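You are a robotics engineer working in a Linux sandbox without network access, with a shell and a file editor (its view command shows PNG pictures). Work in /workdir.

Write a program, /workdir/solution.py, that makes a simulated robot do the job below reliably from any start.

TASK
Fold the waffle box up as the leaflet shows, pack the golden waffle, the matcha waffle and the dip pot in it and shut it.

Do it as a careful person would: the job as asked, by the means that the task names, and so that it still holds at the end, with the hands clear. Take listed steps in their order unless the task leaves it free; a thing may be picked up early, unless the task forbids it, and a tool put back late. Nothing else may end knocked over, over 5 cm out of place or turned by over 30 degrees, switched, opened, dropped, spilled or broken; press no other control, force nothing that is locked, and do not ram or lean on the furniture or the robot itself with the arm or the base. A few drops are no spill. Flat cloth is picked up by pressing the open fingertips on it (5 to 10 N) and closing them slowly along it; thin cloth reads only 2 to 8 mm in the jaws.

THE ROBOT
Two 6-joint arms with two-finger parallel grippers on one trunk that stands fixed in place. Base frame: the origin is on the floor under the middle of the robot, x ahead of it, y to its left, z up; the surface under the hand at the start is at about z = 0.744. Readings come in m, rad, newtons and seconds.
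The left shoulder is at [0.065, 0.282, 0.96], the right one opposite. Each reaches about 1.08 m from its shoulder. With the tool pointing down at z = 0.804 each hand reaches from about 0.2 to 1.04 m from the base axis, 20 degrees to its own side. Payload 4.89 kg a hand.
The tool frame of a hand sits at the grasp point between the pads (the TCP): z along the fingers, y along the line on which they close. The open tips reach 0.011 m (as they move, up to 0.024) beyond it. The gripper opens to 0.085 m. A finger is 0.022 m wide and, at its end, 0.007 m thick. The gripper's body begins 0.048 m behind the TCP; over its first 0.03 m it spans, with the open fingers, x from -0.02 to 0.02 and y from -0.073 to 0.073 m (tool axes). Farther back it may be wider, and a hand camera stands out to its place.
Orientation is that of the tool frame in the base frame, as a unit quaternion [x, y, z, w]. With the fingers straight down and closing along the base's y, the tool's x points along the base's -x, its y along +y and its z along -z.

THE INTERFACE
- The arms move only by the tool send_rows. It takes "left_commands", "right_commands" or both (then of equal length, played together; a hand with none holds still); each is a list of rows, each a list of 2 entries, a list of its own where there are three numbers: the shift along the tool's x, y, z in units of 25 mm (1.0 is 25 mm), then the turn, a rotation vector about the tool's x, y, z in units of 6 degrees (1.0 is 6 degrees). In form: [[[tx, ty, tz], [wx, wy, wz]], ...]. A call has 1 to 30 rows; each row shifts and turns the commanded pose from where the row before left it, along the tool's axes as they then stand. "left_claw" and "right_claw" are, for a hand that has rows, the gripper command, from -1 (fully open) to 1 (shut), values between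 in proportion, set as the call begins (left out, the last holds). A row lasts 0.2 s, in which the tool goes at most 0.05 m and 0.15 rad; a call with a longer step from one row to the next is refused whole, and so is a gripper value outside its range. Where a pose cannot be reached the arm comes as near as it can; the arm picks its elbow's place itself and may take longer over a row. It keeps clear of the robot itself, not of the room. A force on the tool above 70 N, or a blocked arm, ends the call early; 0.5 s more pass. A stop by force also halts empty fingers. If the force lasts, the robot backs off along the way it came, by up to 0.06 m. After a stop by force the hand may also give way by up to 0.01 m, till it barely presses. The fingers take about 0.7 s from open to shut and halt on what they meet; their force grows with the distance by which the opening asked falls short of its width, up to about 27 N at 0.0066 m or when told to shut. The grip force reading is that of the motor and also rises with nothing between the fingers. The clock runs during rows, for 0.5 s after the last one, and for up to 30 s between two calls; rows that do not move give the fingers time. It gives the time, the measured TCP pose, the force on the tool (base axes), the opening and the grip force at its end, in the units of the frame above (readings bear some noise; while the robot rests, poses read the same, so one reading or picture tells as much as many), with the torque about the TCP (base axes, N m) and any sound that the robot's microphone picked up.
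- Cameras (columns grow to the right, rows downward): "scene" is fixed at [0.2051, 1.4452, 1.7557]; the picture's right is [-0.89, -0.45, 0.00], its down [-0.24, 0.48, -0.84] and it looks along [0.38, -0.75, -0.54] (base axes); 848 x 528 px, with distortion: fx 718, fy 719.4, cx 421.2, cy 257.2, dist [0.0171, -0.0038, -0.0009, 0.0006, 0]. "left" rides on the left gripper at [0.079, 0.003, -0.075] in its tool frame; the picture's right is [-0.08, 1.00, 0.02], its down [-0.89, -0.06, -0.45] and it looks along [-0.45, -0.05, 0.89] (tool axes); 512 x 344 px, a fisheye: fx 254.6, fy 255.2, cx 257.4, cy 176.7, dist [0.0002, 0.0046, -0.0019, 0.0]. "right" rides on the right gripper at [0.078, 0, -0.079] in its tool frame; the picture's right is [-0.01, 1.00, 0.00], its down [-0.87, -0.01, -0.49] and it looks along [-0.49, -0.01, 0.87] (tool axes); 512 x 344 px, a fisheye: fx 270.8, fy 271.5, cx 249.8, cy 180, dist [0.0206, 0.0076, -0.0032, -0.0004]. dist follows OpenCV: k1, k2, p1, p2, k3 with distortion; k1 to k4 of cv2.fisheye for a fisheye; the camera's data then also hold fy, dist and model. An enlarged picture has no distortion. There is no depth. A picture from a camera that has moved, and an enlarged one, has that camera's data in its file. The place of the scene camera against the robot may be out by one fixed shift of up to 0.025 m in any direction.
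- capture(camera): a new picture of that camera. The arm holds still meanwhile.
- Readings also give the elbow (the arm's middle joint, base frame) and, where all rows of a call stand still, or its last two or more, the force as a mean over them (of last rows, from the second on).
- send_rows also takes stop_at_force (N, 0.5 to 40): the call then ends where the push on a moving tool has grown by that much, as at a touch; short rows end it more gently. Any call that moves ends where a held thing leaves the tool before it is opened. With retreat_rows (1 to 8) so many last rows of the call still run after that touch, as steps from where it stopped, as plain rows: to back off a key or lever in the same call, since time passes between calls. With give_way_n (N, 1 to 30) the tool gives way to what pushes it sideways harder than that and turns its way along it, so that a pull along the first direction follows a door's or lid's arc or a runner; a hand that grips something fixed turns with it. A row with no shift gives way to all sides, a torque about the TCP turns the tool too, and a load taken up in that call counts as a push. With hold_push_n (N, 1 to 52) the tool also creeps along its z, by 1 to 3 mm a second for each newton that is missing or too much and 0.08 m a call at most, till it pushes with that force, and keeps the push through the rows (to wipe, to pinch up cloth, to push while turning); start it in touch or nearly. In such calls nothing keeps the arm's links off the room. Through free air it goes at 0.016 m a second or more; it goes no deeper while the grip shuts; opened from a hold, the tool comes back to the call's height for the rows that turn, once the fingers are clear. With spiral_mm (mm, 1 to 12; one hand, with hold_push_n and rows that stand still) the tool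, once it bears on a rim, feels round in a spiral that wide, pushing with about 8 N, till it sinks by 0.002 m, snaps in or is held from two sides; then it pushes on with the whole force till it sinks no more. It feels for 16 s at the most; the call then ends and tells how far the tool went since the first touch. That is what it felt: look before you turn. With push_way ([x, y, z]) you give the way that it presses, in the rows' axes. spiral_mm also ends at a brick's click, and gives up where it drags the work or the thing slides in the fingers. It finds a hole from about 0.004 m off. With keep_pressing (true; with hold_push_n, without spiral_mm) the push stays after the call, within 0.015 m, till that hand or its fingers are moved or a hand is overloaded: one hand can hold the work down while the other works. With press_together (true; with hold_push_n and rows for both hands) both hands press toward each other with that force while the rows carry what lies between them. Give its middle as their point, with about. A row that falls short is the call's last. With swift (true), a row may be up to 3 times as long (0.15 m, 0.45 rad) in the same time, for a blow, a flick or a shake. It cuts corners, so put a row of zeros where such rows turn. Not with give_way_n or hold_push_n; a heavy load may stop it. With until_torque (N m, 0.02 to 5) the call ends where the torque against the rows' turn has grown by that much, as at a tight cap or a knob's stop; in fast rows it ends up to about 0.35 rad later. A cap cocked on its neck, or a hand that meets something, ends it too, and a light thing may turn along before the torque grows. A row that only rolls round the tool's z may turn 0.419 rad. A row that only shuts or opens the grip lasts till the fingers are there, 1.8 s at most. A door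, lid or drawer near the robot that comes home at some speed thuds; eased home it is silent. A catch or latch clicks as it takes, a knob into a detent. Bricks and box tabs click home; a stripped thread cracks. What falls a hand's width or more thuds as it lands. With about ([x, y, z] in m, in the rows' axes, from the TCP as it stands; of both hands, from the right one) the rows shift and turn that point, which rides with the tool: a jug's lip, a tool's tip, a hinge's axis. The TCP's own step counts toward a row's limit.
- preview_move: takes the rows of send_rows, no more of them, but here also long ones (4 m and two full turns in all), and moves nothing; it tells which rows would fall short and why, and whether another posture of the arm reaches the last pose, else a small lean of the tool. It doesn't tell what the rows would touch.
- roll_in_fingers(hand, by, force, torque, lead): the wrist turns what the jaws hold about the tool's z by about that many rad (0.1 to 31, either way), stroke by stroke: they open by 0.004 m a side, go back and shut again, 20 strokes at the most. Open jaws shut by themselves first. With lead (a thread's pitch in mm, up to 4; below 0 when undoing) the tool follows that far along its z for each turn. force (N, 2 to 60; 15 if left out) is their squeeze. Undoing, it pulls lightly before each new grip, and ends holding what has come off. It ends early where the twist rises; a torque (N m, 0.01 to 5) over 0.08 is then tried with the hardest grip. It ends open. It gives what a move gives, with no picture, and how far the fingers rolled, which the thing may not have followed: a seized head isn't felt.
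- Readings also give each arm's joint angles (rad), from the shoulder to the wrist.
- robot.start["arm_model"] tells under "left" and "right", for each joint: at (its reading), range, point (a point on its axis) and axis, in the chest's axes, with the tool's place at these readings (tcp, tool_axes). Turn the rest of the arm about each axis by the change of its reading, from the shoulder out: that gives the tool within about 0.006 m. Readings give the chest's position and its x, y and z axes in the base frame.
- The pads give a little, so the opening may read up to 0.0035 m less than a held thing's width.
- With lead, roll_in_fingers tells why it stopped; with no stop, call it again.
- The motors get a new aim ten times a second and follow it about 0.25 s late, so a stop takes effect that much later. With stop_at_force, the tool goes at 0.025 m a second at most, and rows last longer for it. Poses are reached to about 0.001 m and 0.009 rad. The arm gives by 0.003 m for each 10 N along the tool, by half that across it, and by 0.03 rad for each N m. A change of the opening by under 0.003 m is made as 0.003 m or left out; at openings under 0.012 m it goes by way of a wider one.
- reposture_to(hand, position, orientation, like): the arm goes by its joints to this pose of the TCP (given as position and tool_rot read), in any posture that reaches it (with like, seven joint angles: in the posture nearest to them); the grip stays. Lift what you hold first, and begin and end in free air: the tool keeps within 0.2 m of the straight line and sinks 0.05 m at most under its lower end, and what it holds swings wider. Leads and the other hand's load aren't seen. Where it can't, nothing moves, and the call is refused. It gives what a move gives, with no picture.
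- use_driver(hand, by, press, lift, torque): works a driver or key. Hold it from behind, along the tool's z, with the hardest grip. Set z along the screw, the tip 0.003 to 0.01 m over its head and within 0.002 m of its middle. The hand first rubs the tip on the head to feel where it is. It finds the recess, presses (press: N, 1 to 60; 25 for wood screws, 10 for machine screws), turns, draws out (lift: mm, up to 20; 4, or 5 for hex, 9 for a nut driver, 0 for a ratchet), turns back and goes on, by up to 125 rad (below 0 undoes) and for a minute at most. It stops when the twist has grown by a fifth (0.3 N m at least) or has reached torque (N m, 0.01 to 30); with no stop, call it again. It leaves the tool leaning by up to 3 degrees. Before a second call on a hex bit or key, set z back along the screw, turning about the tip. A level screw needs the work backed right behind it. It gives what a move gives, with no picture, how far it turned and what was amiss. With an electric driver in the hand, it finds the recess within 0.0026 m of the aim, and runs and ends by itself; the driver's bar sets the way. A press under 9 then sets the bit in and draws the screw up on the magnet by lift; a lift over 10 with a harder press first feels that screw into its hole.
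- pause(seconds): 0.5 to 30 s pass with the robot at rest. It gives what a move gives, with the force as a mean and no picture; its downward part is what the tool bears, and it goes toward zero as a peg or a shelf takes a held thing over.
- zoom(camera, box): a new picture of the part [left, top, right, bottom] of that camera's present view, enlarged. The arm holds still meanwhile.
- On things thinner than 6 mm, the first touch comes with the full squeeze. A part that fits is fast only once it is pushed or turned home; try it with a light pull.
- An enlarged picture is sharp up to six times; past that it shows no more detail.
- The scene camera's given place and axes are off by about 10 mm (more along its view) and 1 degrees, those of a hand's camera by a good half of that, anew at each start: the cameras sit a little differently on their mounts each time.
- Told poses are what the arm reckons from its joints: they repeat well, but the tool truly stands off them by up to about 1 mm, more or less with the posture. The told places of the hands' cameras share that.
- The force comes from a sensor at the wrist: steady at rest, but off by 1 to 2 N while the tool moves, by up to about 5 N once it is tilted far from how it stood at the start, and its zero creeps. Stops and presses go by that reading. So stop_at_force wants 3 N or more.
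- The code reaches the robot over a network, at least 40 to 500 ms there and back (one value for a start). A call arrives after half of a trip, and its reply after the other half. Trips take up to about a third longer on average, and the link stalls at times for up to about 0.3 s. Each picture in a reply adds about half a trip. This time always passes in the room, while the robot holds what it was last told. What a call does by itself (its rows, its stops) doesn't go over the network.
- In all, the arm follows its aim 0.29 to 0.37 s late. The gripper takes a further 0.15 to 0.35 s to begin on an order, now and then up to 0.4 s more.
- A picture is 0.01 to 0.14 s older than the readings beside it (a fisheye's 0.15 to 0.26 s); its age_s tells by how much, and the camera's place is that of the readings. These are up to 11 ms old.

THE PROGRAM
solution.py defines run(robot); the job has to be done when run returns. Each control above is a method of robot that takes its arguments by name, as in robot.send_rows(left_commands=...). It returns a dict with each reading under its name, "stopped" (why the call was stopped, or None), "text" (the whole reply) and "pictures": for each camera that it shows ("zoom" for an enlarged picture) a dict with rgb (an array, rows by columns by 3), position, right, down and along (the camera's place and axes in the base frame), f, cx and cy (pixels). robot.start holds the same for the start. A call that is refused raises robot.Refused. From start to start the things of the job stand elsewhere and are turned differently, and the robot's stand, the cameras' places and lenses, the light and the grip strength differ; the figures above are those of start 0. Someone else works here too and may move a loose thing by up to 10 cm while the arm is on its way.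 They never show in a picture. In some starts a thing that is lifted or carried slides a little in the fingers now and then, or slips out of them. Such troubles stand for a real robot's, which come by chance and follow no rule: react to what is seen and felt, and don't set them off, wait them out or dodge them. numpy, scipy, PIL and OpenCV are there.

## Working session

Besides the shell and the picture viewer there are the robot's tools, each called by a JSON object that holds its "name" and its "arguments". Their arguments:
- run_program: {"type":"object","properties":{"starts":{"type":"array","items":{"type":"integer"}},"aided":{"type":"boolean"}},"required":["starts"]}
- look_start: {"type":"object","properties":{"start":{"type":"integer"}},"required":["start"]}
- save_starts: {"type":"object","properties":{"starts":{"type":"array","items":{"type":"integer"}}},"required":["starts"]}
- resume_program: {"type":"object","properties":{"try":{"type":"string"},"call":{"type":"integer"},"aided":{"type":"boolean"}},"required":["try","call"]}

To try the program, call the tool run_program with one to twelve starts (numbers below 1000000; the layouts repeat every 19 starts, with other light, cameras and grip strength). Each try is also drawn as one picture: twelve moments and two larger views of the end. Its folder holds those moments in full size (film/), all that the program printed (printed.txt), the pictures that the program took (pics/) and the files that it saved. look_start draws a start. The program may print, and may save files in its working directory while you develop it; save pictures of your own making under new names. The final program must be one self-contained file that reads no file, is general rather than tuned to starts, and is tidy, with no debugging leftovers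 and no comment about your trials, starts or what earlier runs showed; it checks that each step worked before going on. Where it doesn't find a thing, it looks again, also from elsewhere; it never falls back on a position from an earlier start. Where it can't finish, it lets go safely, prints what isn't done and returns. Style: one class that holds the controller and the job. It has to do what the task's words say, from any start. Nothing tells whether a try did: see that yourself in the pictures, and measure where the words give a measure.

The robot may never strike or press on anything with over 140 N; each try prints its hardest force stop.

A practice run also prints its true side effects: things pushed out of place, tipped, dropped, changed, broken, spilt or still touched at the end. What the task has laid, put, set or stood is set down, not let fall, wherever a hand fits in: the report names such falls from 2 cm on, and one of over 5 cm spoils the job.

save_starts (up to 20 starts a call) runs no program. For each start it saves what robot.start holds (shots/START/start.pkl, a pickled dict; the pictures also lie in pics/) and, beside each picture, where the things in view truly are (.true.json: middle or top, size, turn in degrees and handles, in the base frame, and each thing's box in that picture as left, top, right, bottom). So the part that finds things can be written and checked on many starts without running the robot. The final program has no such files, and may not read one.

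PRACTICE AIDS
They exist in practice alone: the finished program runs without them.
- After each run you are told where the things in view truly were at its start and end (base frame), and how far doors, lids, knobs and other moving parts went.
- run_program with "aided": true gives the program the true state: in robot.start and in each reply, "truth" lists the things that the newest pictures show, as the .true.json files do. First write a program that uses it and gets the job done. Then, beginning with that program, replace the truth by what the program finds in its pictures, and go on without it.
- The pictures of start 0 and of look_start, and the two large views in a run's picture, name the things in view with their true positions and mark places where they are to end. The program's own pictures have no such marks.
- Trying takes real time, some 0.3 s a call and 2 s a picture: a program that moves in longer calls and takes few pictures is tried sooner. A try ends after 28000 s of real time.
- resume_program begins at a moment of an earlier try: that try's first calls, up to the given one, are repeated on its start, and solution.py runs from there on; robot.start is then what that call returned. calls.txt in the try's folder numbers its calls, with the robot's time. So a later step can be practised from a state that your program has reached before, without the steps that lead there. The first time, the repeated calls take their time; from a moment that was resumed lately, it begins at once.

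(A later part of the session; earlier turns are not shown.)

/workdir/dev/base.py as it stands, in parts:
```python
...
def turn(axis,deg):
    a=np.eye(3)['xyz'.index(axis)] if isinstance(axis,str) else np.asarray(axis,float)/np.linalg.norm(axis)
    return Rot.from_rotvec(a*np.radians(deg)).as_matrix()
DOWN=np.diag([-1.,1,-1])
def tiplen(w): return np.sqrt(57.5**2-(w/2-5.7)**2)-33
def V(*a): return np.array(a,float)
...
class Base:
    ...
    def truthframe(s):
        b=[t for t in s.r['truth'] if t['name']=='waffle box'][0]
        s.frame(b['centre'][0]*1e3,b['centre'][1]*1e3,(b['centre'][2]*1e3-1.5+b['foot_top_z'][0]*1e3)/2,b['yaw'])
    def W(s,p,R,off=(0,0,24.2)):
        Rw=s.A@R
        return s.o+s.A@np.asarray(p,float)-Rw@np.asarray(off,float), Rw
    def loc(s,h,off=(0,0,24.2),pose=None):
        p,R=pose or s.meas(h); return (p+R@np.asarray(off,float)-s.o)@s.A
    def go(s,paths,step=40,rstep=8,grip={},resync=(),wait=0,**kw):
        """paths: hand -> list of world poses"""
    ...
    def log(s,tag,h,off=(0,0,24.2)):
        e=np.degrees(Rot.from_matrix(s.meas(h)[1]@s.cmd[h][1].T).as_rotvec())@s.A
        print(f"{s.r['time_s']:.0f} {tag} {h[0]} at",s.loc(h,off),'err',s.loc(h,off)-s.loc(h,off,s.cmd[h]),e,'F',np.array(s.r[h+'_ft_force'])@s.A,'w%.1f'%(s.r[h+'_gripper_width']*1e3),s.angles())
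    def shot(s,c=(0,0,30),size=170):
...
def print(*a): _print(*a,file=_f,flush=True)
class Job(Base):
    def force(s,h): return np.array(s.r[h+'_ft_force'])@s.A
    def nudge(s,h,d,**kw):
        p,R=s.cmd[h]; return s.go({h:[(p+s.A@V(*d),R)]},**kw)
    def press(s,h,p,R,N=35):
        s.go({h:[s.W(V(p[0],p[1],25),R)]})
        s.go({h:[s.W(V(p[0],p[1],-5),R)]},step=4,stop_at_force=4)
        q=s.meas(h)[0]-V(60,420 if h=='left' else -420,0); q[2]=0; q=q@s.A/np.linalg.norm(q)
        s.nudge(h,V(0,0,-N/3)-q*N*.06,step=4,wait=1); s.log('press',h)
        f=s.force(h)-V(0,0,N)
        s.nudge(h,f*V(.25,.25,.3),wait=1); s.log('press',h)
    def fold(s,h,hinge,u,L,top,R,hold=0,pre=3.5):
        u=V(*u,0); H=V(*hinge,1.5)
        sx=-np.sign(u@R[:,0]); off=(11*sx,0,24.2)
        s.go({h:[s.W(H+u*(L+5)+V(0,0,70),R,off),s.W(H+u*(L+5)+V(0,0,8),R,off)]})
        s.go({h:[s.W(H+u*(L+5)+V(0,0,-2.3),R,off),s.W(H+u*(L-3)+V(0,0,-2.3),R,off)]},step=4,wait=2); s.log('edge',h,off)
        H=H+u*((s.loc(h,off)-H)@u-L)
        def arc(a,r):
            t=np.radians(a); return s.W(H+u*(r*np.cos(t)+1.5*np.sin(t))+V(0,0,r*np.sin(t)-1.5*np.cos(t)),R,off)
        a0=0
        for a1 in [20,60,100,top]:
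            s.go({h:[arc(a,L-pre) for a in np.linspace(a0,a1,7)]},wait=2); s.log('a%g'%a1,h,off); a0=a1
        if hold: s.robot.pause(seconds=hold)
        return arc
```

{"name": "run_program", "arguments": {"starts": [30,6,16,2], "aided": true}}

```text
start 30: the program ran to its end; ended at 43 s after 15 calls; force stops 0; side effects: waffle box is still touched; picture: runs/008_start30/film.png
truly, at the start (base frame, m): waffle box middle [0.76, 0.197, 0.735], turned 12.0 degrees; golden waffle middle [0.673, -0.162, 0.743], turned 104.0 degrees; waffle box inside top [0.76, 0.199, 0.736], turned 12.0 degrees; matcha waffle middle [0.763, -0.077, 0.743], turned 111.0 degrees; dip pot middle [1.067, -0.292, 0.745], turned -13.0 degrees; waffle box back wall middle [0.74, 0.298, 0.735], turned to -0.0 degrees (shut 90.0, open 0.0); waffle box left back ear middle [0.624, 0.274, 0.735], turned to 0.0 degrees (shut 90.0, open 0.0); waffle box lid middle [0.72, 0.394, 0.735], turned to 0.0 degrees (shut 90.0, open 0.0); waffle box left lid wing middle [0.614, 0.376, 0.735], turned to 0.0 degrees (shut 90.0, open 0.0); waffle box left side middle [0.645, 0.173, 0.735], turned to -0.0 degrees (shut 90.0, open 0.0); waffle box right back ear middle [0.855, 0.321, 0.735], turned to 0.0 degrees (shut 90.0, open 0.0); waffle box right lid wing middle [0.824, 0.419, 0.735], turned to 0.0 degrees (shut 90.0, open 0.0); waffle box right side middle [0.876, 0.221, 0.735], turned to -0.0 degrees (shut 90.0, open 0.0); waffle box lid flap middle [0.701, 0.486, 0.735], turned to 0.0 degrees (shut 90.0, open 0.0); waffle box front wall middle [0.781, 0.096, 0.735], turned to -0.0 degrees (shut 90.0, open 0.0); waffle box left front ear middle [0.666, 0.073,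 0.735], turned to -0.0 degrees (shut 90.0, open 0.0)
truly, at the end (base frame, m): waffle box middle [0.762, 0.197, 0.735], turned 12.0 degrees; golden waffle middle [0.673, -0.162, 0.743], turned 104.0 degrees; waffle box inside top [0.762, 0.199, 0.736], turned 12.0 degrees; matcha waffle middle [0.763, -0.077, 0.743], turned 111.0 degrees; dip pot middle [1.067, -0.292, 0.745], turned -13.0 degrees; waffle box left side middle [0.646, 0.174, 0.735], turned to 0.0 degrees (shut 90.0, open 0.0); waffle box right side middle [0.878, 0.221, 0.735], turned to 0.0 degrees (shut 90.0, open 0.0); waffle box front wall middle [0.783, 0.096, 0.735], turned to 0.0 degrees (shut 90.0, open 0.0); waffle box left back ear middle [0.626, 0.274, 0.735], turned to 0.0 degrees (shut 90.0, open 0.0); waffle box right front ear middle [0.898, 0.121, 0.735], turned to -0.0 degrees (shut 90.0, open 0.0); waffle box wall top middle [0.789, 0.067, 0.735], turned to -0.0 degrees (shut 90.0, open 0.0); waffle box back wall middle [0.741, 0.299, 0.735], turned to 0.0 degrees (shut 90.0, open 0.0); waffle box left front ear middle [0.667, 0.073, 0.735], turned to 0.0 degrees (shut 90.0, open 0.0); waffle box right back ear middle [0.857, 0.321, 0.735], turned to 0.0 degrees (shut 90.0, open 0.0); waffle box inner wall middle [0.795, 0.038, 0.735], turned to -0.0 degrees (shut 90.0, open 0.0); waffle box left lid wing middle [0.616, 0.376, 0.735], turned to 0.0 degrees (shut 90.0, open 0.0)
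truly, parts that move: waffle box back wall turns from 90 (shut) to 0 (open) degrees: -0 at the start, -0 to -0 on the way, 0 at the end; waffle box left back ear turns from 90 (shut) to 0 (open) degrees: 0 at the start, 0 to 0 on the way, 0 at the end; waffle box lid turns from 90 (shut) to 0 (open) degrees: 0 at the start, 0 to 0 on the way, -0 at the end; waffle box left lid wing turns from 90 (shut) to 0 (open) degrees: 0 at the start, 0 to 0 on the way, 0 at the end; waffle box left side turns from 90 (shut) to 0 (open) degrees: -0 at the start, -0 to -0 on the way, 0 at the end; waffle box right back ear turns from 90 (shut) to 0 (open) degrees: 0 at the start, 0 to 0 on the way, 0 at the end; waffle box right lid wing turns from 90 (shut) to 0 (open) degrees: 0 at the start, 0 to 0 on the way, 0 at the end; waffle box right side turns from 90 (shut) to 0 (open) degrees: -0 at the start, -0 to -0 on the way, 0 at the end

start 6: the program ran to its end; ended at 43 s after 15 calls; force stops 0; side effects: waffle box is still touched; picture: runs/008_start6/film.png
truly, at the start (base frame, m): waffle box middle [0.777, 0.012, 0.733], turned -2.0 degrees; golden waffle middle [0.903, -0.308, 0.742], turned -7.0 degrees; waffle box inside top [0.777, 0.014, 0.735], turned -2.0 degrees; matcha waffle middle [0.721, -0.436, 0.742], turned 64.0 degrees; dip pot middle [0.868, -0.399, 0.745], turned 68.0 degrees; waffle box left back ear middle [0.663, 0.119, 0.733], turned to 0.0 degrees (shut 90.0, open 0.0); waffle box left side middle [0.659, 0.017, 0.733], turned to -0.0 degrees (shut 90.0, open 0.0); waffle box left lid wing middle [0.678, 0.22, 0.733], turned to 0.0 degrees (shut 90.0, open 0.0); waffle box left front ear middle [0.655, -0.086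, 0.733], turned to -0.0 degrees (shut 90.0, open 0.0); waffle box back wall middle [0.781, 0.115, 0.733], turned to -0.0 degrees (shut 90.0, open 0.0); waffle box lid middle [0.785, 0.213, 0.733], turned to 0.0 degrees (shut 90.0, open 0.0); waffle box inner wall middle [0.77, -0.151, 0.733], turned to -0.0 degrees (shut 90.0, open 0.0); waffle box lid flap middle [0.788, 0.306, 0.733], turned to 0.0 degrees (shut 90.0, open 0.0)
truly, at the end (base frame, m): waffle box middle [0.778, 0.011, 0.733], turned -2.0 degrees; golden waffle middle [0.903, -0.308, 0.742], turned -7.0 degrees; waffle box inside top [0.778, 0.013, 0.735], turned -2.0 degrees; matcha waffle middle [0.721, -0.436, 0.742], turned 64.0 degrees; dip pot middle [0.868, -0.399, 0.745], turned 68.0 degrees; waffle box left side middle [0.66, 0.016, 0.733], turned to 0.0 degrees (shut 90.0, open 0.0); waffle box right side middle [0.896, 0.006, 0.733], turned to 0.0 degrees (shut 90.0, open 0.0); waffle box front wall middle [0.773, -0.092, 0.733], turned to 0.0 degrees (shut 90.0, open 0.0); waffle box left back ear middle [0.664, 0.119, 0.733], turned to 0.0 degrees (shut 90.0, open 0.0); waffle box right front ear middle [0.891, -0.096, 0.733], turned to 0.0 degrees (shut 90.0, open 0.0); waffle box wall top middle [0.772, -0.122, 0.733], turned to -0.0 degrees (shut 90.0, open 0.0); waffle box back wall middle [0.782, 0.114, 0.733], turned to 0.0 degrees (shut 90.0, open 0.0); waffle box left front ear middle [0.656, -0.086, 0.733], turned to 0.0 degrees (shut 90.0, open 0.0); waffle box right back ear middle [0.9, 0.109, 0.733], turned to 0.0 degrees (shut 90.0, open 0.0); waffle box inner wall middle [0.771, -0.151, 0.733], turned to -0.0 degrees (shut 90.0, open 0.0); waffle box left lid wing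 middle [0.68, 0.22, 0.733], turned to 0.0 degrees (shut 90.0, open 0.0)
truly, parts that move: waffle box left back ear turns from 90 (shut) to 0 (open) degrees: 0 at the start, 0 to 0 on the way, 0 at the end; waffle box left side turns from 90 (shut) to 0 (open) degrees: -0 at the start, -0 to -0 on the way, 0 at the end; waffle box left lid wing turns from 90 (shut) to 0 (open) degrees: 0 at the start, 0 to 0 on the way, 0 at the end; waffle box left front ear turns from 90 (shut) to 0 (open) degrees: -0 at the start, -0 to -0 on the way, 0 at the end; waffle box back wall turns from 90 (shut) to 0 (open) degrees: -0 at the start, -0 to -0 on the way, 0 at the end; waffle box lid turns from 90 (shut) to 0 (open) degrees: 0 at the start, 0 to 0 on the way, -0 at the end; waffle box inner wall turns from 90 (shut) to 0 (open) degrees: -0 at the start, -0 to -0 on the way, -0 at the end; waffle box lid flap turns from 90 (shut) to 0 (open) degrees: 0 at the start, 0 to 0 on the way, 0 at the end

start 16: the program ran to its end; ended at 41 s after 15 calls; force stops 0; side effects: waffle box is still touched; picture: runs/008_start16/film.png
truly, at the start (base frame, m): waffle box middle [0.756, -0.002, 0.747], turned -1.0 degrees; golden waffle middle [0.838, -0.278, 0.756], turned -74.0 degrees; waffle box inside top [0.756, 0.0, 0.748], turned -1.0 degrees; matcha waffle middle [0.779, -0.412, 0.756], turned 144.0 degrees; dip pot middle [0.964, -0.335, 0.758], turned 59.0 degrees; waffle box left back ear middle [0.639, 0.102, 0.747], turned to 0.0 degrees (shut 90.0, open 0.0); waffle box left side middle [0.638, 0.0, 0.747], turned to -0.0 degrees (shut 90.0, open 0.0); waffle box left lid wing middle [0.652, 0.204, 0.747], turned to 0.0 degrees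 (shut 90.0, open 0.0); waffle box back wall middle [0.757, 0.102, 0.747], turned to -0.0 degrees (shut 90.0, open 0.0); waffle box left front ear middle [0.637, -0.103, 0.747], turned to -0.0 degrees (shut 90.0, open 0.0); waffle box lid middle [0.759, 0.2, 0.747], turned to 0.0 degrees (shut 90.0, open 0.0); waffle box front wall middle [0.755, -0.105, 0.747], turned to -0.0 degrees (shut 90.0, open 0.0); waffle box lid flap middle [0.76, 0.293, 0.747], turned to 0.0 degrees (shut 90.0, open 0.0); waffle box wall top middle [0.754, -0.135, 0.747], turned to -0.0 degrees (shut 90.0, open 0.0); waffle box inner wall middle [0.754, -0.164, 0.747], turned to -0.0 degrees (shut 90.0, open 0.0); waffle box right back ear middle [0.875, 0.099, 0.747], turned to 0.0 degrees (shut 90.0, open 0.0)
truly, at the end (base frame, m): waffle box middle [0.756, -0.002, 0.747], turned -1.0 degrees; golden waffle middle [0.838, -0.278, 0.756], turned -74.0 degrees; waffle box inside top [0.756, 0.0, 0.748], turned -1.0 degrees; matcha waffle middle [0.779, -0.412, 0.756], turned 144.0 degrees; dip pot middle [0.964, -0.335, 0.758], turned 59.0 degrees; waffle box left side middle [0.638, 0.0, 0.747], turned to 0.1 degrees (shut 90.0, open 0.0); waffle box right side middle [0.875, -0.004, 0.747], turned to 0.0 degrees (shut 90.0, open 0.0); waffle box front wall middle [0.755, -0.105, 0.747], turned to 0.0 degrees (shut 90.0, open 0.0); waffle box left back ear middle [0.64, 0.103, 0.747], turned to 0.0 degrees (shut 90.0, open 0.0); waffle box right front ear middle [0.873, -0.106, 0.747], turned to 0.0 degrees (shut 90.0, open 0.0); waffle box wall top middle [0.754, -0.135, 0.747], turned to -0.0 degrees (shut 90.0, open 0.0); waffle box back wall middle [0.758, 0.101, 0.747], turned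 to 0.0 degrees (shut 90.0, open 0.0); waffle box left front ear middle [0.637, -0.102, 0.747], turned to 0.0 degrees (shut 90.0, open 0.0); waffle box right back ear middle [0.876, 0.099, 0.747], turned to 0.0 degrees (shut 90.0, open 0.0); waffle box inner wall middle [0.754, -0.164, 0.747], turned to -0.0 degrees (shut 90.0, open 0.0); waffle box left lid wing middle [0.652, 0.204, 0.747], turned to 0.0 degrees (shut 90.0, open 0.0)
truly, parts that move: waffle box left back ear turns from 90 (shut) to 0 (open) degrees: 0 at the start, 0 to 0 on the way, 0 at the end; waffle box left side turns from 90 (shut) to 0 (open) degrees: -0 at the start, -0 to 0.1 on the way, 0.1 at the end; waffle box left lid wing turns from 90 (shut) to 0 (open) degrees: 0 at the start, 0 to 0 on the way, 0 at the end; waffle box back wall turns from 90 (shut) to 0 (open) degrees: -0 at the start, -0 to -0 on the way, 0 at the end; waffle box left front ear turns from 90 (shut) to 0 (open) degrees: -0 at the start, -0 to -0 on the way, 0 at the end; waffle box lid turns from 90 (shut) to 0 (open) degrees: 0 at the start, 0 to 0 on the way, -0 at the end; waffle box front wall turns from 90 (shut) to 0 (open) degrees: -0 at the start, -0 to -0 on the way, 0 at the end; waffle box lid flap turns from 90 (shut) to 0 (open) degrees: 0 at the start, 0 to 0 on the way, 0 at the end

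start 2: the program ran to its end; ended at 46 s after 15 calls; force stops 0; side effects: waffle box is still touched; picture: runs/008_start2/film.png
truly, at the start (base frame, m): waffle box middle [0.812, 0.155, 0.75], turned 7.0 degrees; golden waffle middle [1.043, 0.084, 0.758], turned -103.0 degrees; waffle box inside top [0.812, 0.157, 0.751], turned 7.0 degrees; matcha waffle middle [0.925, -0.134, 0.758], turned -170.0 degrees; dip pot middle [1.045, -0.147, 0.76], turned 116.0 degrees; waffle box left back ear middle [0.683, 0.243, 0.75], turned to 0.0 degrees (shut 90.0, open 0.0); waffle box left lid wing middle [0.681, 0.346, 0.75], turned to 0.0 degrees (shut 90.0, open 0.0); waffle box left side middle [0.695, 0.141, 0.75], turned to -0.0 degrees (shut 90.0, open 0.0); waffle box back wall middle [0.8, 0.258, 0.75], turned to -0.0 degrees (shut 90.0, open 0.0); waffle box lid middle [0.788, 0.355, 0.75], turned to 0.0 degrees (shut 90.0, open 0.0); waffle box lid flap middle [0.777, 0.448, 0.75], turned to 0.0 degrees (shut 90.0, open 0.0); waffle box left front ear middle [0.707, 0.039, 0.75], turned to -0.0 degrees (shut 90.0, open 0.0); waffle box right lid wing middle [0.894, 0.371, 0.75], turned to 0.0 degrees (shut 90.0, open 0.0); waffle box right back ear middle [0.917, 0.271, 0.75], turned to 0.0 degrees (shut 90.0, open 0.0); waffle box front wall middle [0.824, 0.053, 0.75], turned to -0.0 degrees (shut 90.0, open 0.0); waffle box right side middle [0.929, 0.169, 0.75], turned to -0.0 degrees (shut 90.0, open 0.0)
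truly, at the end (base frame, m): waffle box middle [0.812, 0.155, 0.75], turned 7.0 degrees; golden waffle middle [1.043, 0.084, 0.758], turned -103.0 degrees; waffle box inside top [0.812, 0.157, 0.751], turned 7.0 degrees; matcha waffle middle [0.925, -0.134, 0.758], turned -170.0 degrees; dip pot middle [1.045, -0.147, 0.76], turned 116.0 degrees; waffle box left side middle [0.695, 0.141, 0.75], turned to 0.0 degrees (shut 90.0, open 0.0); waffle box right side middle [0.93, 0.169, 0.75], turned to 0.0 degrees (shut 90.0, open 0.0); waffle box front wall middle [0.824, 0.052, 0.75], turned to -0.0 degrees (shut 90.0, open 0.0); waffle box left back ear middle [0.683, 0.243, 0.75], turned to 0.0 degrees (shut 90.0, open 0.0); waffle box right front ear middle [0.942, 0.067, 0.75], turned to 0.0 degrees (shut 90.0, open 0.0); waffle box wall top middle [0.828, 0.023, 0.75], turned to 0.0 degrees (shut 90.0, open 0.0); waffle box back wall middle [0.8, 0.258, 0.75], turned to 0.0 degrees (shut 90.0, open 0.0); waffle box left front ear middle [0.707, 0.039, 0.75], turned to 0.0 degrees (shut 90.0, open 0.0); waffle box right back ear middle [0.917, 0.271, 0.75], turned to 0.0 degrees (shut 90.0, open 0.0); waffle box inner wall middle [0.831, -0.006, 0.75], turned to 0.0 degrees (shut 90.0, open 0.0); waffle box left lid wing middle [0.682, 0.346, 0.75], turned to 0.0 degrees (shut 90.0, open 0.0)
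truly, parts that move: waffle box left back ear turns from 90 (shut) to 0 (open) degrees: 0 at the start, 0 to 0 on the way, 0 at the end; waffle box left lid wing turns from 90 (shut) to 0 (open) degrees: 0 at the start, 0 to 0 on the way, 0 at the end; waffle box left side turns from 90 (shut) to 0 (open) degrees: -0 at the start, -0 to -0 on the way, 0 at the end; waffle box back wall turns from 90 (shut) to 0 (open) degrees: -0 at the start, -0 to -0 on the way, 0 at the end; waffle box lid turns from 90 (shut) to 0 (open) degrees: 0 at the start, 0 to 0 on the way, -0 at the end; waffle box lid flap turns from 90 (shut) to 0 (open) degrees: 0 at the start, 0 to 0 on the way, 0 at the end; waffle box left front ear turns from 90 (shut) to 0 (open) degrees: -0 at the start, -0 to -0 on the way, 0 at the end; waffle box right lid wing turns from 90 (shut) to 0 (open) degrees: 0 at the start, 0 to 0 on the way, 0 at the end
```

```bash
cd /workdir; for d in $(ls -d runs/* | sort -V | tail -4); do echo $d; grep -v '>>' $d/log.txt | sed 's/\] \[[^]]*\] F/] F/; s/w0.0//'; done
```

```text
runs/008_start2
9 press r at [39.8 -0.3  9.4] err [ 1.5  1.1 11.3] F [-1.4 -1.7 15.5]  box[0.  0.  1.7] y7 t0
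10 press r at [39.8 -0.3  9.4] err [ 1.8  1.5 17.2] F [-5.  -2.2 25.5]  box[0.  0.  1.7] y7 t0
14 edge l at [-143.9   14.4    0.1] err [-3.4 -0.6  0.9] F [-8.1  0.5  0.7]  box[0.  0.  1.7] y7 t0
17 a20 l at [-138.7   14.1   17.7] err [-0.7 -0.9  1. ] F [-0.5  0.2 -0.5]  box[0.  0.  1.7] y7 t0
20 a60 l at [-118.1   14.6   42.9] err [-0.6 -0.4  0.2] F [-0.5  0.5 -0.1]  box[0.  0.  1.7] y7 t0
23 a100 l at [-85.4  14.5  49.3] err [-0.4 -0.5 -0.2] F [-0.5  0.4 -0.3]  box[0.  0.  1.7] y7 t0
26 a138 l at [-57.   14.4  35.7] err [-0.1 -0.6  0.7] F [-0.2  0.   0.1]  box[0.  0.  1.7] y7 t0
28 rel l at [-135.9   14.3   38.7] err [-0.3 -0.7  0.6] F [0.4 0.1 0. ]  box[0.  0.  1.7] y7 t0
30 again l at [-72.5  14.1  30.9] err [ 0.3 -0.9  0.1] F [-0.3  0.4 -0.1]  box[0.  0.  1.7] y7 t0
46 rel l at [-131.3   14.    33. ] err [-0.2 -1.   0.2] F [-0.2  0.3  0.2]  box[0.  0.  1.7] y7 t0
runs/008_start6
8 press r at [39.6  0.4  9.4] err [ 1.6  1.  11.4] F [-1.1  1.  20.7]  box[0.  0.  1.2] y-2 t0
9 press r at [39.5  0.3  9.4] err [ 1.7  0.7 15.6] F [-3.   0.5 28.1]  box[0.  0.  1.2] y-2 t0
13 edge l at [-143.    15.4   -0.4] err [-2.5  0.4  0.4] F [-8.4 -0.1  1. ]  box[1.  0.  1.2] y-2 t0
16 a20 l at [-137.7   15.    16.9] err [-0.7  0.   0.3] F [-0.8  0.4 -0.5]  box[ 1.  -1.   1.2] y-3 t0
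19 a60 l at [-117.2   15.2   42.8] err [-0.7  0.2  0.1] F [-1.   0.3 -0.2]  box[ 1.  -1.   1.2] y-3 t0
21 a100 l at [-84.6  15.1  49.8] err [-0.6  0.1  0.3] F [-0.4 -0.3  0. ]  box[ 1.  -1.   1.2] y-2 t0
24 a138 l at [-56.5  15.4  35.5] err [-0.5  0.4  0.5] F [-1.3 -0.6  0. ]  box[ 1.  -1.   1.2] y-2 t0
26 rel l at [-135.3   14.8   38.7] err [-0.7 -0.2  0.6] F [-1.  -0.1  0.2]  box[ 1.  -1.   1.2] y-2 t0
28 again l at [-72.   15.1  30.9] err [-0.2  0.1  0.1] F [-0.   0.3  0.3]  box[ 1.  -1.   1.2] y-2 t0
43 rel l at [-130.6   15.2   32.8] err [-0.5  0.2  0. ] F [-0.5  0.5  0.1]  box[ 1.  -1.   1.2] y-2 t0
runs/008_start16
8 press r at [39.9 -0.5  9.5] err [ 2.   0.9 11.4] F [-6.6  2.  23.8]  box[0.  0.  1.8] y-1 t0
9 press r at [39.8 -0.5  9.4] err [ 3.6  0.5 14.7] F [-1.8  0.5 28.9]  box[0.  0.  1.8] y-1 t0
12 edge l at [-143.6   14.2   -0.4] err [-3.1 -0.8  0.4] F [-9.5  0.9  3.4]  box[1.  0.  1.8] y-1 t0
14 a20 l at [-138.    14.3   17.3] err [-0.3 -0.7  0.6] F [-0.3  0.1 -0.1]  box[1.  0.  1.8] y-1 t0
17 a60 l at [-117.7   14.8   42.7] err [-0.5 -0.2 -0.1] F [-0.3  0.3 -0.3]  box[1.  0.  1.8] y-1 t0
19 a100 l at [-85.6  14.7  49.7] err [-0.9 -0.3  0.1] F [-0.5 -0.3  0.2]  box[1.  0.  1.8] y-1 t0
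22 a138 l at [-57.1  14.2  35.4] err [-0.5 -0.8  0.3] F [-0.5 -0.2  0.3]  box[1.  0.  1.8] y-1 t0
24 rel l at [-135.7   14.8   37.7] err [-0.4 -0.2 -0.4] F [ 0.4 -0.2  0.2]  box[1.  0.  1.8] y-1 t0
26 again l at [-72.8  14.7  31. ] err [-0.4 -0.3  0.2] F [-0.2 -0.5  0.7]  box[1.  0.  1.8] y-1 t0
41 rel l at [-131.2   14.5   33. ] err [-0.4 -0.5  0.2] F [ 0.2 -0.1  0.4]  box[0.  0.  1.8] y-1 t0
runs/008_start30
8 press r at [40.1 -0.4  8.9] err [ 1.2  1.  11.2] F [ 0.3  0.8 17.6]  box[0.  0.  1.7] y12 t0
9 press r at [41.1 -0.3  8.9] err [ 2.2  0.9 16.5] F [-1.8 -1.1 26.2]  box[ 1.  -0.2  1.7] y12 t0
13 edge l at [-142.5   15.    -0.2] err [-2.  -0.   0.6] F [-3.7  0.2  2.4]  box[ 2.  -0.4  1.7] y12 t0
16 a20 l at [-137.5   15.2   17.2] err [-1.   0.2  0.5] F [-0.3  0.3  0.3]  box[ 2.  -0.4  1.7] y12 t0
18 a60 l at [-116.6   15.    43.2] err [-0.5 -0.   0.5] F [-0.3  0.6  0.1]  box[ 2.  -0.4  1.7] y12 t0
21 a100 l at [-84.8  14.9  49.7] err [-1.3 -0.1  0.2] F [-0.7  0.5  0. ]  box[ 2.  -0.4  1.7] y12 t0
23 a138 l at [-56.1  15.   35.1] err [-0.7  0.   0.1] F [-0.5  1.1  0.7]  box[ 2.  -0.4  1.7] y12 t0
26 rel l at [-135.3   14.9   38.6] err [-1.2 -0.1  0.5] F [0.4 1.  0.4]  box[ 2.  -0.4  1.7] y12 t0
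28 again l at [-72.6  15.2  31.3] err [-1.4  0.2  0.5] F [-0.9  0.6  0.6]  box[ 2.  -0.4  1.7] y12 t0
43 rel l at [-130.8   14.9   32.8] err [-1.2 -0.1  0. ] F [-0.2  0.1  0.1]  box[ 2.  -0.4  1.7] y12 t0
```

```bash
cd /workdir
python3 - <<'EOF'
s=open('dev/base.py').read()
s=s[:s.index('class Job(Base)')]
s+='''class Job(Base):
    def force(s,h): return np.array(s.r[h+'_ft_force'])@s.A
    def nudge(s,h,d,**kw):
        p,R=s.cmd[h]; return s.go({h:[(p+s.A@V(*d),R)]},**kw)
    def press(s,h,p,R,N=40,bias=(0,0)):
        s.go({h:[s.W(V(p[0],p[1],20),R)]})
        s.go({h:[s.W(V(p[0],p[1],9-N/2.2),R)]},step=4,wait=1)
        for i in range(2):
            f=s.force(h)-V(*bias,N)
            s.nudge(h,f*V(.3,.3,.45),wait=1)
        s.log('press',h)
    def fold(s,h,hinge,u,L,top,R0,hold=0,pre=4.5,tilt=8,w=40,marks=(20,60,100)):
        u=V(*u,0); H=V(*hinge,1.5)
        R=turn(np.cross(V(0,0,1),u),tilt)@R0
        off=(0,np.sign(u@R[:,1])*w/2,tiplen(w)); zc=7*np.sin(np.radians(tilt))
        s.go({h:[s.W(H+u*(L+5)+V(0,0,70),R,off),s.W(H+u*(L+5)+V(0,0,8),R,off)]},grip={h:w})
        s.go({h:[s.W(H+u*(L+5)+V(0,0,zc-2.3),R,off),s.W(H+u*(L-4)+V(0,0,zc-2.3),R,off)]},step=4,wait=2); s.log('edge',h,off)
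        H=H+u*((s.loc(h,off)-H)@u-L)
        def arc(a,r):
            t=np.radians(a); return s.W(H+u*(r*np.cos(t)+1*np.sin(t))+V(0,0,r*np.sin(t)-1*np.cos(t)),R,off)
        a0=0
        for a1 in [m for m in marks if m<top]+[top]:
            s.go({h:[arc(a,L-pre) for a in np.linspace(a0,a1,7)]},wait=2); s.log('a%g'%a1,h,off); a0=a1
        if hold: s.robot.pause(seconds=hold)
        return arc
'''
s=s.replace("s.loc(h,off,s.cmd[h]),e,'F'","s.loc(h,off,s.cmd[h]),'F'")
open('dev/base.py','w').write(s)
EOF
cat > dev/e1.py <<'EOF'
def run(robot):
    s=Job(robot); s.truthframe()
    L,R='left','right'
    RH=turn('x',40)@turn('z',90)@DOWN; RF=turn('z',-90)@DOWN
    s.go({R:[s.W((40,0,90),RH)],L:[s.W((-160,15,90),RF)]},grip={L:40,R:0})
    s.press(R,(40,0),RH)
    arc=s.fold(L,(-91.5,15),(-1,0),52,138,RF)
    s.go({L:[arc(a,51) for a in [130,110,90,70,50]]},wait=2); s.log('rel',L)
    s.go({L:[arc(a,42) for a in [50,70,90,110,125,138]]},wait=2); s.log('again',L)
    robot.pause(seconds=12)
    s.go({L:[arc(a,42) for a in [130,110,90,70,50]]},wait=2); s.log('rel',L)
EOF
cat dev/base.py dev/e1.py > solution.py
```

```text
(no output)
```

{"name": "run_program", "arguments": {"starts": [30,6,16,2], "aided": true}}

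```text
start 30: the program ran to its end; ended at 44 s after 15 calls; force stops 0; side effects: waffle box is still touched; picture: runs/009_start30/film.png
truly, at the start (base frame, m): waffle box middle [0.76, 0.197, 0.735], turned 12.0 degrees; golden waffle middle [0.673, -0.162, 0.743], turned 104.0 degrees; waffle box inside top [0.76, 0.199, 0.736], turned 12.0 degrees; matcha waffle middle [0.763, -0.077, 0.743], turned 111.0 degrees; dip pot middle [1.067, -0.292, 0.745], turned -13.0 degrees; waffle box back wall middle [0.74, 0.298, 0.735], turned to -0.0 degrees (shut 90.0, open 0.0); waffle box left back ear middle [0.624, 0.274, 0.735], turned to 0.0 degrees (shut 90.0, open 0.0); waffle box lid middle [0.72, 0.394, 0.735], turned to 0.0 degrees (shut 90.0, open 0.0); waffle box left lid wing middle [0.614, 0.376, 0.735], turned to 0.0 degrees (shut 90.0, open 0.0); waffle box left side middle [0.645, 0.173, 0.735], turned to -0.0 degrees (shut 90.0, open 0.0); waffle box right back ear middle [0.855, 0.321, 0.735], turned to 0.0 degrees (shut 90.0, open 0.0); waffle box right lid wing middle [0.824, 0.419, 0.735], turned to 0.0 degrees (shut 90.0, open 0.0); waffle box right side middle [0.876, 0.221, 0.735], turned to -0.0 degrees (shut 90.0, open 0.0); waffle box lid flap middle [0.701, 0.486, 0.735], turned to 0.0 degrees (shut 90.0, open 0.0); waffle box front wall middle [0.781, 0.096, 0.735], turned to -0.0 degrees (shut 90.0, open 0.0); waffle box left front ear middle [0.666, 0.073, 0.735], turned to -0.0 degrees (shut 90.0, open 0.0)
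truly, at the end (base frame, m): waffle box middle [0.763, 0.198, 0.735], turned 11.0 degrees; golden waffle middle [0.673, -0.162, 0.743], turned 104.0 degrees; waffle box inside top [0.763, 0.199, 0.736], turned 11.0 degrees; matcha waffle middle [0.763, -0.077, 0.743], turned 111.0 degrees; dip pot middle [1.067, -0.292, 0.745], turned -13.0 degrees; waffle box left side middle [0.669, 0.179, 0.761], turned to 79.7 degrees (shut 90.0, open 0.0); waffle box right side middle [0.879, 0.221, 0.735], turned to 0.0 degrees (shut 90.0, open 0.0); waffle box left back ear middle [0.648, 0.279, 0.761], turned to -0.3 degrees (shut 90.0, open 0.0); waffle box front wall middle [0.783, 0.096, 0.735], turned to 0.0 degrees (shut 90.0, open 0.0); waffle box right front ear middle [0.899, 0.12, 0.735], turned to -0.0 degrees (shut 90.0, open 0.0); waffle box left front ear middle [0.689, 0.078, 0.761], turned to -0.4 degrees (shut 90.0, open 0.0); waffle box wall top middle [0.789, 0.067, 0.735], turned to -0.0 degrees (shut 90.0, open 0.0); waffle box back wall middle [0.743, 0.299, 0.735], turned to 0.0 degrees (shut 90.0, open 0.0); waffle box right back ear middle [0.859, 0.321, 0.735], turned to 0.0 degrees (shut 90.0, open 0.0); waffle box inner wall middle [0.795, 0.038, 0.735], turned to -0.0 degrees (shut 90.0, open 0.0); waffle box left lid wing middle [0.618, 0.377, 0.735], turned to -0.0 degrees (shut 90.0, open 0.0)
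truly, parts that move: waffle box back wall turns from 90 (shut) to 0 (open) degrees: -0 at the start, -0 to -0 on the way, 0 at the end; waffle box left back ear turns from 90 (shut) to 0 (open) degrees: 0 at the start, -0.3 to 0 on the way, -0.3 at the end; waffle box lid turns from 90 (shut) to 0 (open) degrees: 0 at the start, 0 to 0 on the way, -0 at the end; waffle box left lid wing turns from 90 (shut) to 0 (open) degrees: 0 at the start, 0 to 0 on the way, -0 at the end; waffle box left side turns from 90 (shut) to 0 (open) degrees: -0 at the start, -0 to 134.3 on the way, 79.7 at the end; waffle box right back ear turns from 90 (shut) to 0 (open) degrees: 0 at the start, 0 to 0 on the way, 0 at the end; waffle box right lid wing turns from 90 (shut) to 0 (open) degrees: 0 at the start, 0 to 0 on the way, 0 at the end; waffle box right side turns from 90 (shut) to 0 (open) degrees: -0 at the start, -0 to -0 on the way, 0 at the end

start 6: the program ran to its end; ended at 45 s after 15 calls; force stops 0; side effects: waffle box is still touched; picture: runs/009_start6/film.png
truly, at the start (base frame, m): waffle box middle [0.777, 0.012, 0.733], turned -2.0 degrees; golden waffle middle [0.903, -0.308, 0.742], turned -7.0 degrees; waffle box inside top [0.777, 0.014, 0.735], turned -2.0 degrees; matcha waffle middle [0.721, -0.436, 0.742], turned 64.0 degrees; dip pot middle [0.868, -0.399, 0.745], turned 68.0 degrees; waffle box left back ear middle [0.663, 0.119, 0.733], turned to 0.0 degrees (shut 90.0, open 0.0); waffle box left side middle [0.659, 0.017, 0.733], turned to -0.0 degrees (shut 90.0, open 0.0); waffle box left lid wing middle [0.678, 0.22, 0.733], turned to 0.0 degrees (shut 90.0, open 0.0); waffle box left front ear middle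 [0.655, -0.086, 0.733], turned to -0.0 degrees (shut 90.0, open 0.0); waffle box back wall middle [0.781, 0.115, 0.733], turned to -0.0 degrees (shut 90.0, open 0.0); waffle box lid middle [0.785, 0.213, 0.733], turned to 0.0 degrees (shut 90.0, open 0.0); waffle box inner wall middle [0.77, -0.151, 0.733], turned to -0.0 degrees (shut 90.0, open 0.0); waffle box lid flap middle [0.788, 0.306, 0.733], turned to 0.0 degrees (shut 90.0, open 0.0)
truly, at the end (base frame, m): waffle box middle [0.779, 0.012, 0.733], turned -2.0 degrees; golden waffle middle [0.903, -0.308, 0.742], turned -7.0 degrees; waffle box inside top [0.779, 0.014, 0.735], turned -2.0 degrees; matcha waffle middle [0.721, -0.436, 0.742], turned 64.0 degrees; dip pot middle [0.868, -0.399, 0.745], turned 68.0 degrees; waffle box left side middle [0.683, 0.016, 0.759], turned to 80.2 degrees (shut 90.0, open 0.0); waffle box right side middle [0.897, 0.007, 0.733], turned to 0.0 degrees (shut 90.0, open 0.0); waffle box left back ear middle [0.687, 0.119, 0.759], turned to -1.4 degrees (shut 90.0, open 0.0); waffle box front wall middle [0.775, -0.091, 0.733], turned to 0.0 degrees (shut 90.0, open 0.0); waffle box left front ear middle [0.678, -0.086, 0.759], turned to -1.4 degrees (shut 90.0, open 0.0); waffle box right front ear middle [0.893, -0.095, 0.733], turned to 0.0 degrees (shut 90.0, open 0.0); waffle box wall top middle [0.774, -0.121, 0.733], turned to -0.0 degrees (shut 90.0, open 0.0); waffle box back wall middle [0.783, 0.115, 0.733], turned to 0.0 degrees (shut 90.0, open 0.0); waffle box right back ear middle [0.901, 0.11, 0.733], turned to 0.0 degrees (shut 90.0, open 0.0); waffle box inner wall middle [0.772, -0.15, 0.733], turned to -0.0 degrees (shut 90.0, open 0.0); waffle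 box left lid wing middle [0.68, 0.221, 0.733], turned to 0.0 degrees (shut 90.0, open 0.0)
truly, parts that move: waffle box left back ear turns from 90 (shut) to 0 (open) degrees: 0 at the start, -1.5 to 0 on the way, -1.4 at the end; waffle box left side turns from 90 (shut) to 0 (open) degrees: -0 at the start, -0 to 135 on the way, 80.2 at the end; waffle box left lid wing turns from 90 (shut) to 0 (open) degrees: 0 at the start, 0 to 0 on the way, 0 at the end; waffle box left front ear turns from 90 (shut) to 0 (open) degrees: -0 at the start, -1.5 to -0 on the way, -1.4 at the end; waffle box back wall turns from 90 (shut) to 0 (open) degrees: -0 at the start, -0 to -0 on the way, 0 at the end; waffle box lid turns from 90 (shut) to 0 (open) degrees: 0 at the start, 0 to 0 on the way, -0 at the end; waffle box inner wall turns from 90 (shut) to 0 (open) degrees: -0 at the start, -0 to -0 on the way, -0 at the end; waffle box lid flap turns from 90 (shut) to 0 (open) degrees: 0 at the start, 0 to 0 on the way, 0 at the end

start 16: the program ran to its end; ended at 42 s after 15 calls; force stops 0; side effects: waffle box is still touched; picture: runs/009_start16/film.png
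truly, at the start (base frame, m): waffle box middle [0.756, -0.002, 0.747], turned -1.0 degrees; golden waffle middle [0.838, -0.278, 0.756], turned -74.0 degrees; waffle box inside top [0.756, 0.0, 0.748], turned -1.0 degrees; matcha waffle middle [0.779, -0.412, 0.756], turned 144.0 degrees; dip pot middle [0.964, -0.335, 0.758], turned 59.0 degrees; waffle box left back ear middle [0.639, 0.102, 0.747], turned to 0.0 degrees (shut 90.0, open 0.0); waffle box left side middle [0.638, 0.0, 0.747], turned to -0.0 degrees (shut 90.0, open 0.0); waffle box left lid wing middle [0.652, 0.204, 0.747], turned to 0.0 degrees (shut 90.0, open 0.0); waffle box back wall middle [0.757, 0.102, 0.747], turned to -0.0 degrees (shut 90.0, open 0.0); waffle box left front ear middle [0.637, -0.103, 0.747], turned to -0.0 degrees (shut 90.0, open 0.0); waffle box lid middle [0.759, 0.2, 0.747], turned to 0.0 degrees (shut 90.0, open 0.0); waffle box front wall middle [0.755, -0.105, 0.747], turned to -0.0 degrees (shut 90.0, open 0.0); waffle box lid flap middle [0.76, 0.293, 0.747], turned to 0.0 degrees (shut 90.0, open 0.0); waffle box wall top middle [0.754, -0.135, 0.747], turned to -0.0 degrees (shut 90.0, open 0.0); waffle box inner wall middle [0.754, -0.164, 0.747], turned to -0.0 degrees (shut 90.0, open 0.0); waffle box right back ear middle [0.875, 0.099, 0.747], turned to 0.0 degrees (shut 90.0, open 0.0)
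truly, at the end (base frame, m): waffle box middle [0.758, -0.001, 0.747], turned -1.0 degrees; golden waffle middle [0.838, -0.278, 0.756], turned -74.0 degrees; waffle box inside top [0.758, 0.0, 0.748], turned -1.0 degrees; matcha waffle middle [0.779, -0.412, 0.756], turned 144.0 degrees; dip pot middle [0.964, -0.335, 0.758], turned 59.0 degrees; waffle box left side middle [0.639, 0.0, 0.747], turned to 0.0 degrees (shut 90.0, open 0.0); waffle box right side middle [0.876, -0.002, 0.747], turned to 0.0 degrees (shut 90.0, open 0.0); waffle box front wall middle [0.756, -0.105, 0.747], turned to 0.0 degrees (shut 90.0, open 0.0); waffle box left back ear middle [0.641, 0.102, 0.747], turned to 0.0 degrees (shut 90.0, open 0.0); waffle box right front ear middle [0.874, -0.105, 0.747], turned to -0.0 degrees (shut 90.0, open 0.0); waffle box wall top middle [0.756, -0.134, 0.747], turned to -0.0 degrees (shut 90.0, open 0.0); waffle box back wall middle [0.759, 0.102, 0.747], turned to 0.0 degrees (shut 90.0, open 0.0); waffle box left front ear middle [0.638, -0.103, 0.747], turned to 0.1 degrees (shut 90.0, open 0.0); waffle box right back ear middle [0.877, 0.1, 0.747], turned to 0.0 degrees (shut 90.0, open 0.0); waffle box inner wall middle [0.756, -0.164, 0.747], turned to -0.0 degrees (shut 90.0, open 0.0); waffle box left lid wing middle [0.652, 0.204, 0.747], turned to 0.0 degrees (shut 90.0, open 0.0)
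truly, parts that move: waffle box left back ear turns from 90 (shut) to 0 (open) degrees: 0 at the start, 0 to 0 on the way, 0 at the end; waffle box left side turns from 90 (shut) to 0 (open) degrees: -0 at the start, -0 to -0 on the way, 0 at the end; waffle box left lid wing turns from 90 (shut) to 0 (open) degrees: 0 at the start, 0 to 0 on the way, 0 at the end; waffle box back wall turns from 90 (shut) to 0 (open) degrees: -0 at the start, -0 to -0 on the way, 0 at the end; waffle box left front ear turns from 90 (shut) to 0 (open) degrees: -0 at the start, -0 to 0.1 on the way, 0.1 at the end; waffle box lid turns from 90 (shut) to 0 (open) degrees: 0 at the start, 0 to 0 on the way, -0 at the end; waffle box front wall turns from 90 (shut) to 0 (open) degrees: -0 at the start, -0 to -0 on the way, 0 at the end; waffle box lid flap turns from 90 (shut) to 0 (open) degrees: 0 at the start, 0 to 0 on the way, 0 at the end

start 2: the program ran to its end; ended at 46 s after 15 calls; force stops 0; side effects: waffle box is still touched; picture: runs/009_start2/film.png
truly, at the start (base frame, m): waffle box middle [0.812, 0.155, 0.75], turned 7.0 degrees; golden waffle middle [1.043, 0.084, 0.758], turned -103.0 degrees; waffle box inside top [0.812, 0.157, 0.751], turned 7.0 degrees; matcha waffle middle [0.925, -0.134, 0.758], turned -170.0 degrees; dip pot middle [1.045, -0.147, 0.76], turned 116.0 degrees; waffle box left back ear middle [0.683, 0.243, 0.75], turned to 0.0 degrees (shut 90.0, open 0.0); waffle box left lid wing middle [0.681, 0.346, 0.75], turned to 0.0 degrees (shut 90.0, open 0.0); waffle box left side middle [0.695, 0.141, 0.75], turned to -0.0 degrees (shut 90.0, open 0.0); waffle box back wall middle [0.8, 0.258, 0.75],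 turned to -0.0 degrees (shut 90.0, open 0.0); waffle box lid middle [0.788, 0.355, 0.75], turned to 0.0 degrees (shut 90.0, open 0.0); waffle box lid flap middle [0.777, 0.448, 0.75], turned to 0.0 degrees (shut 90.0, open 0.0); waffle box left front ear middle [0.707, 0.039, 0.75], turned to -0.0 degrees (shut 90.0, open 0.0); waffle box right lid wing middle [0.894, 0.371, 0.75], turned to 0.0 degrees (shut 90.0, open 0.0); waffle box right back ear middle [0.917, 0.271, 0.75], turned to 0.0 degrees (shut 90.0, open 0.0); waffle box front wall middle [0.824, 0.053, 0.75], turned to -0.0 degrees (shut 90.0, open 0.0); waffle box right side middle [0.929, 0.169, 0.75], turned to -0.0 degrees (shut 90.0, open 0.0)
truly, at the end (base frame, m): waffle box middle [0.813, 0.155, 0.75], turned 7.0 degrees; golden waffle middle [1.043, 0.084, 0.758], turned -103.0 degrees; waffle box inside top [0.812, 0.157, 0.751], turned 7.0 degrees; matcha waffle middle [0.925, -0.134, 0.758], turned -170.0 degrees; dip pot middle [1.045, -0.147, 0.76], turned 116.0 degrees; waffle box left side middle [0.717, 0.144, 0.776], turned to 80.2 degrees (shut 90.0, open 0.0); waffle box right side middle [0.93, 0.169, 0.75], turned to 0.0 degrees (shut 90.0, open 0.0); waffle box left back ear middle [0.705, 0.246, 0.776], turned to -1.3 degrees (shut 90.0, open 0.0); waffle box front wall middle [0.825, 0.052, 0.75], turned to 0.0 degrees (shut 90.0, open 0.0); waffle box right front ear middle [0.942, 0.067, 0.75], turned to -0.0 degrees (shut 90.0, open 0.0); waffle box left front ear middle [0.728, 0.042, 0.776], turned to -1.3 degrees (shut 90.0, open 0.0); waffle box wall top middle [0.828, 0.023, 0.75], turned to -0.0 degrees (shut 90.0, open 0.0); waffle box back wall middle [0.801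, 0.258, 0.75], turned to 0.0 degrees (shut 90.0, open 0.0); waffle box right back ear middle [0.918, 0.27, 0.75], turned to 0.0 degrees (shut 90.0, open 0.0); waffle box inner wall middle [0.831, -0.006, 0.75], turned to -0.0 degrees (shut 90.0, open 0.0); waffle box left lid wing middle [0.683, 0.346, 0.75], turned to 0.0 degrees (shut 90.0, open 0.0)
truly, parts that move: waffle box left back ear turns from 90 (shut) to 0 (open) degrees: 0 at the start, -1.9 to 0 on the way, -1.3 at the end; waffle box left lid wing turns from 90 (shut) to 0 (open) degrees: 0 at the start, 0 to 0 on the way, 0 at the end; waffle box left side turns from 90 (shut) to 0 (open) degrees: -0 at the start, -0 to 135.4 on the way, 80.2 at the end; waffle box back wall turns from 90 (shut) to 0 (open) degrees: -0 at the start, -0 to -0 on the way, 0 at the end; waffle box lid turns from 90 (shut) to 0 (open) degrees: 0 at the start, 0 to 0 on the way, -0 at the end; waffle box lid flap turns from 90 (shut) to 0 (open) degrees: 0 at the start, 0 to 0 on the way, 0 at the end; waffle box left front ear turns from 90 (shut) to 0 (open) degrees: -0 at the start, -1.9 to -0 on the way, -1.3 at the end; waffle box right lid wing turns from 90 (shut) to 0 (open) degrees: 0 at the start, 0 to 0 on the way, 0 at the end
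```

```bash
cd /workdir; for d in $(ls -d runs/* | sort -V | tail -4); do echo $d; grep -v '>>' $d/log.txt | sed 's/ at \[[^]]*\]//'; done
```

```text
runs/009_start2
10 press r err [ 4.1  2.2 26.1] F [-2.8 -0.6 39.5] w0.0 box[0.  0.  1.7] y7 t0
15 edge l err [-3.1  0.6  0.8] F [-10.8   1.1   3.2] w41.2 box[0.  0.  1.7] y7 t0
18 a20 l err [-4.1  0.6 -0.6] F [-12.9   0.6  -0.1] w41.6 box[0.  0.  1.7] y7 t0 LS=17
20 a60 l err [-2.2  0.6  3.3] F [-9.   2.   7.3] w41.2 box[0.  0.  1.7] y7 t0 LS=57.7
23 a100 l err [-0.3  0.3  1.4] F [-2.5  0.2  3.2] w40.7 box[0.  0.  1.7] y7 t0 LS=99
26 a138 l err [0.3 0.4 2.2] F [-2.6  0.1  4. ] w40.7 box[0.  0.  1.7] y7 t0 LS=135.4 LBE=-1.9 LFE=-1.9
28 rel l err [0.6 0.1 0.9] F [0.4 0.2 0.4] w40.3 box[0.  0.  1.7] y7 t0 LS=70.4 LBE=-1.3 LFE=-1.3
31 again l err [-0.6 -0.   0.7] F [-5.  -1.7  1.6] w40.7 box[0.  0.  1.7] y7 t0 LS=135.1 LBE=-1.5 LFE=-1.6
46 rel l err [0.6 0.3 1. ] F [0.2 0.1 0.2] w40.3 box[ 1.  -0.1  1.7] y7 t0 LS=80.2 LBE=-1.3 LFE=-1.3
runs/009_start6
10 press r err [ 3.6  1.  22.2] F [ 0.7 -0.1 40.4] w0.0 box[1.  0.  1.2] y-2 t0
14 edge l err [-2.1 -0.6  0.3] F [-6.3 -0.   0.7] w41.2 box[1.  0.  1.2] y-2 t0
17 a20 l err [-3.7 -0.2 -1.4] F [-11.   -0.9  -2. ] w42.0 box[2.  0.1 1.2] y-2 t0 LS=16.3
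20 a60 l err [-2.4 -0.2  2.1] F [-8.2  2.   4.6] w41.6 box[2.  0.1 1.2] y-2 t0 LS=56.3
22 a100 l err [-0.9 -0.4  0.5] F [-2.9  0.9  1.9] w40.7 box[2.  0.1 1.2] y-2 t0 LS=97.6
25 a138 l err [-0.4 -0.3  1.4] F [-3.2 -0.2  3.2] w40.7 box[2.  0.1 1.2] y-2 t0 LS=135 LBE=-1.3 LFE=-1.3
27 rel l err [ 0.2 -0.7  0.4] F [-0.7  0.7 -0.1] w40.5 box[2.  0.1 1.2] y-2 t0 LS=69.8 LBE=-1.4 LFE=-1.4
30 again l err [-0.3 -0.7  0.6] F [-4.2 -0.1  1.6] w40.7 box[2.  0.1 1.2] y-2 t0 LS=135 LBE=-1.4 LFE=-1.4
44 rel l err [-0.1 -0.7  0.1] F [ 0.3  0.8 -0.1] w40.5 box[2.  0.1 1.2] y-2 t0 LS=80.2 LBE=-1.4 LFE=-1.4
runs/009_start16
9 press r err [ 5.   0.4 20.8] F [-0.7  0.4 37.9] w0.0 box[2.  1.  1.8] y-1 t0
13 edge l err [-0.8 -0.2  2.2] F [-3.9  0.   5.4] w40.9 box[2.  1.  1.8] y-1 t0
16 a20 l err [ 0.1 -0.3  1. ] F [ 0.2 -0.2  0.1] w40.5 box[2.  1.  1.8] y-1 t0
18 a60 l err [0.6 0.1 0.3] F [0.6 0.  0.1] w40.5 box[2.  1.  1.8] y-1 t0
21 a100 l err [0.1 0.4 0.6] F [ 0.2 -0.2  0.2] w40.5 box[2.  1.  1.8] y-1 t0
23 a138 l err [ 0.1 -0.4  0.8] F [ 0.3 -0.4  0.4] w40.5 box[2.  1.  1.8] y-1 t0
25 rel l err [0.5 0.2 0.6] F [ 1.3 -0.1  0.1] w40.5 box[2.  1.  1.8] y-1 t0
28 again l err [ 0.  -0.3  1. ] F [ 0.3 -0.4  0.3] w40.5 box[2.  1.  1.8] y-1 t0
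42 rel l err [ 0.5 -0.6  0.4] F [ 0.7 -0.4  0.5] w40.5 box[2.  1.  1.8] y-1 t0
runs/009_start30
10 press r err [ 4.9  1.7 24.5] F [-0.9  1.4 38.4] w0.0 box[2.2 0.6 1.7] y12 t0
14 edge l err [-1.1  0.2  0.3] F [-3.5 -0.8  1.8] w40.8 box[2.2 0.6 1.7] y12 t0
17 a20 l err [-2.5  0.7 -1.4] F [-8.2  1.5 -1.7] w41.6 box[4.1 0.1 1.7] y11 t0 LS=16.7
20 a60 l err [-2.   0.4  1.9] F [-7.4  0.2  4.7] w41.6 box[4.1 0.1 1.7] y11 t0 LS=55.8
22 a100 l err [0.1 0.2 3.1] F [-2.6 -0.4  6.8] w40.8 box[4.1 0.1 1.7] y11 t0 LS=97.4
25 a138 l err [0.2 0.4 1.8] F [-2.8 -1.   3.3] w40.8 box[4.1 0.1 1.7] y11 t0 LS=134.3
27 rel l err [ 0.2 -0.  -0. ] F [-0.2  0.9  0.7] w40.4 box[3.1 0.4 1.7] y11 t0 LS=69.3
29 again l err [-0.5  0.1  1. ] F [-2.9 -0.9  3.6] w40.8 box[3.1 0.4 1.7] y11 t0 LS=134.3
44 rel l err [ 0.3  0.3 -0.1] F [-0.3  0.5  0.8] w40.4 box[3.1 0.4 1.7] y11 t0 LS=79.7
```

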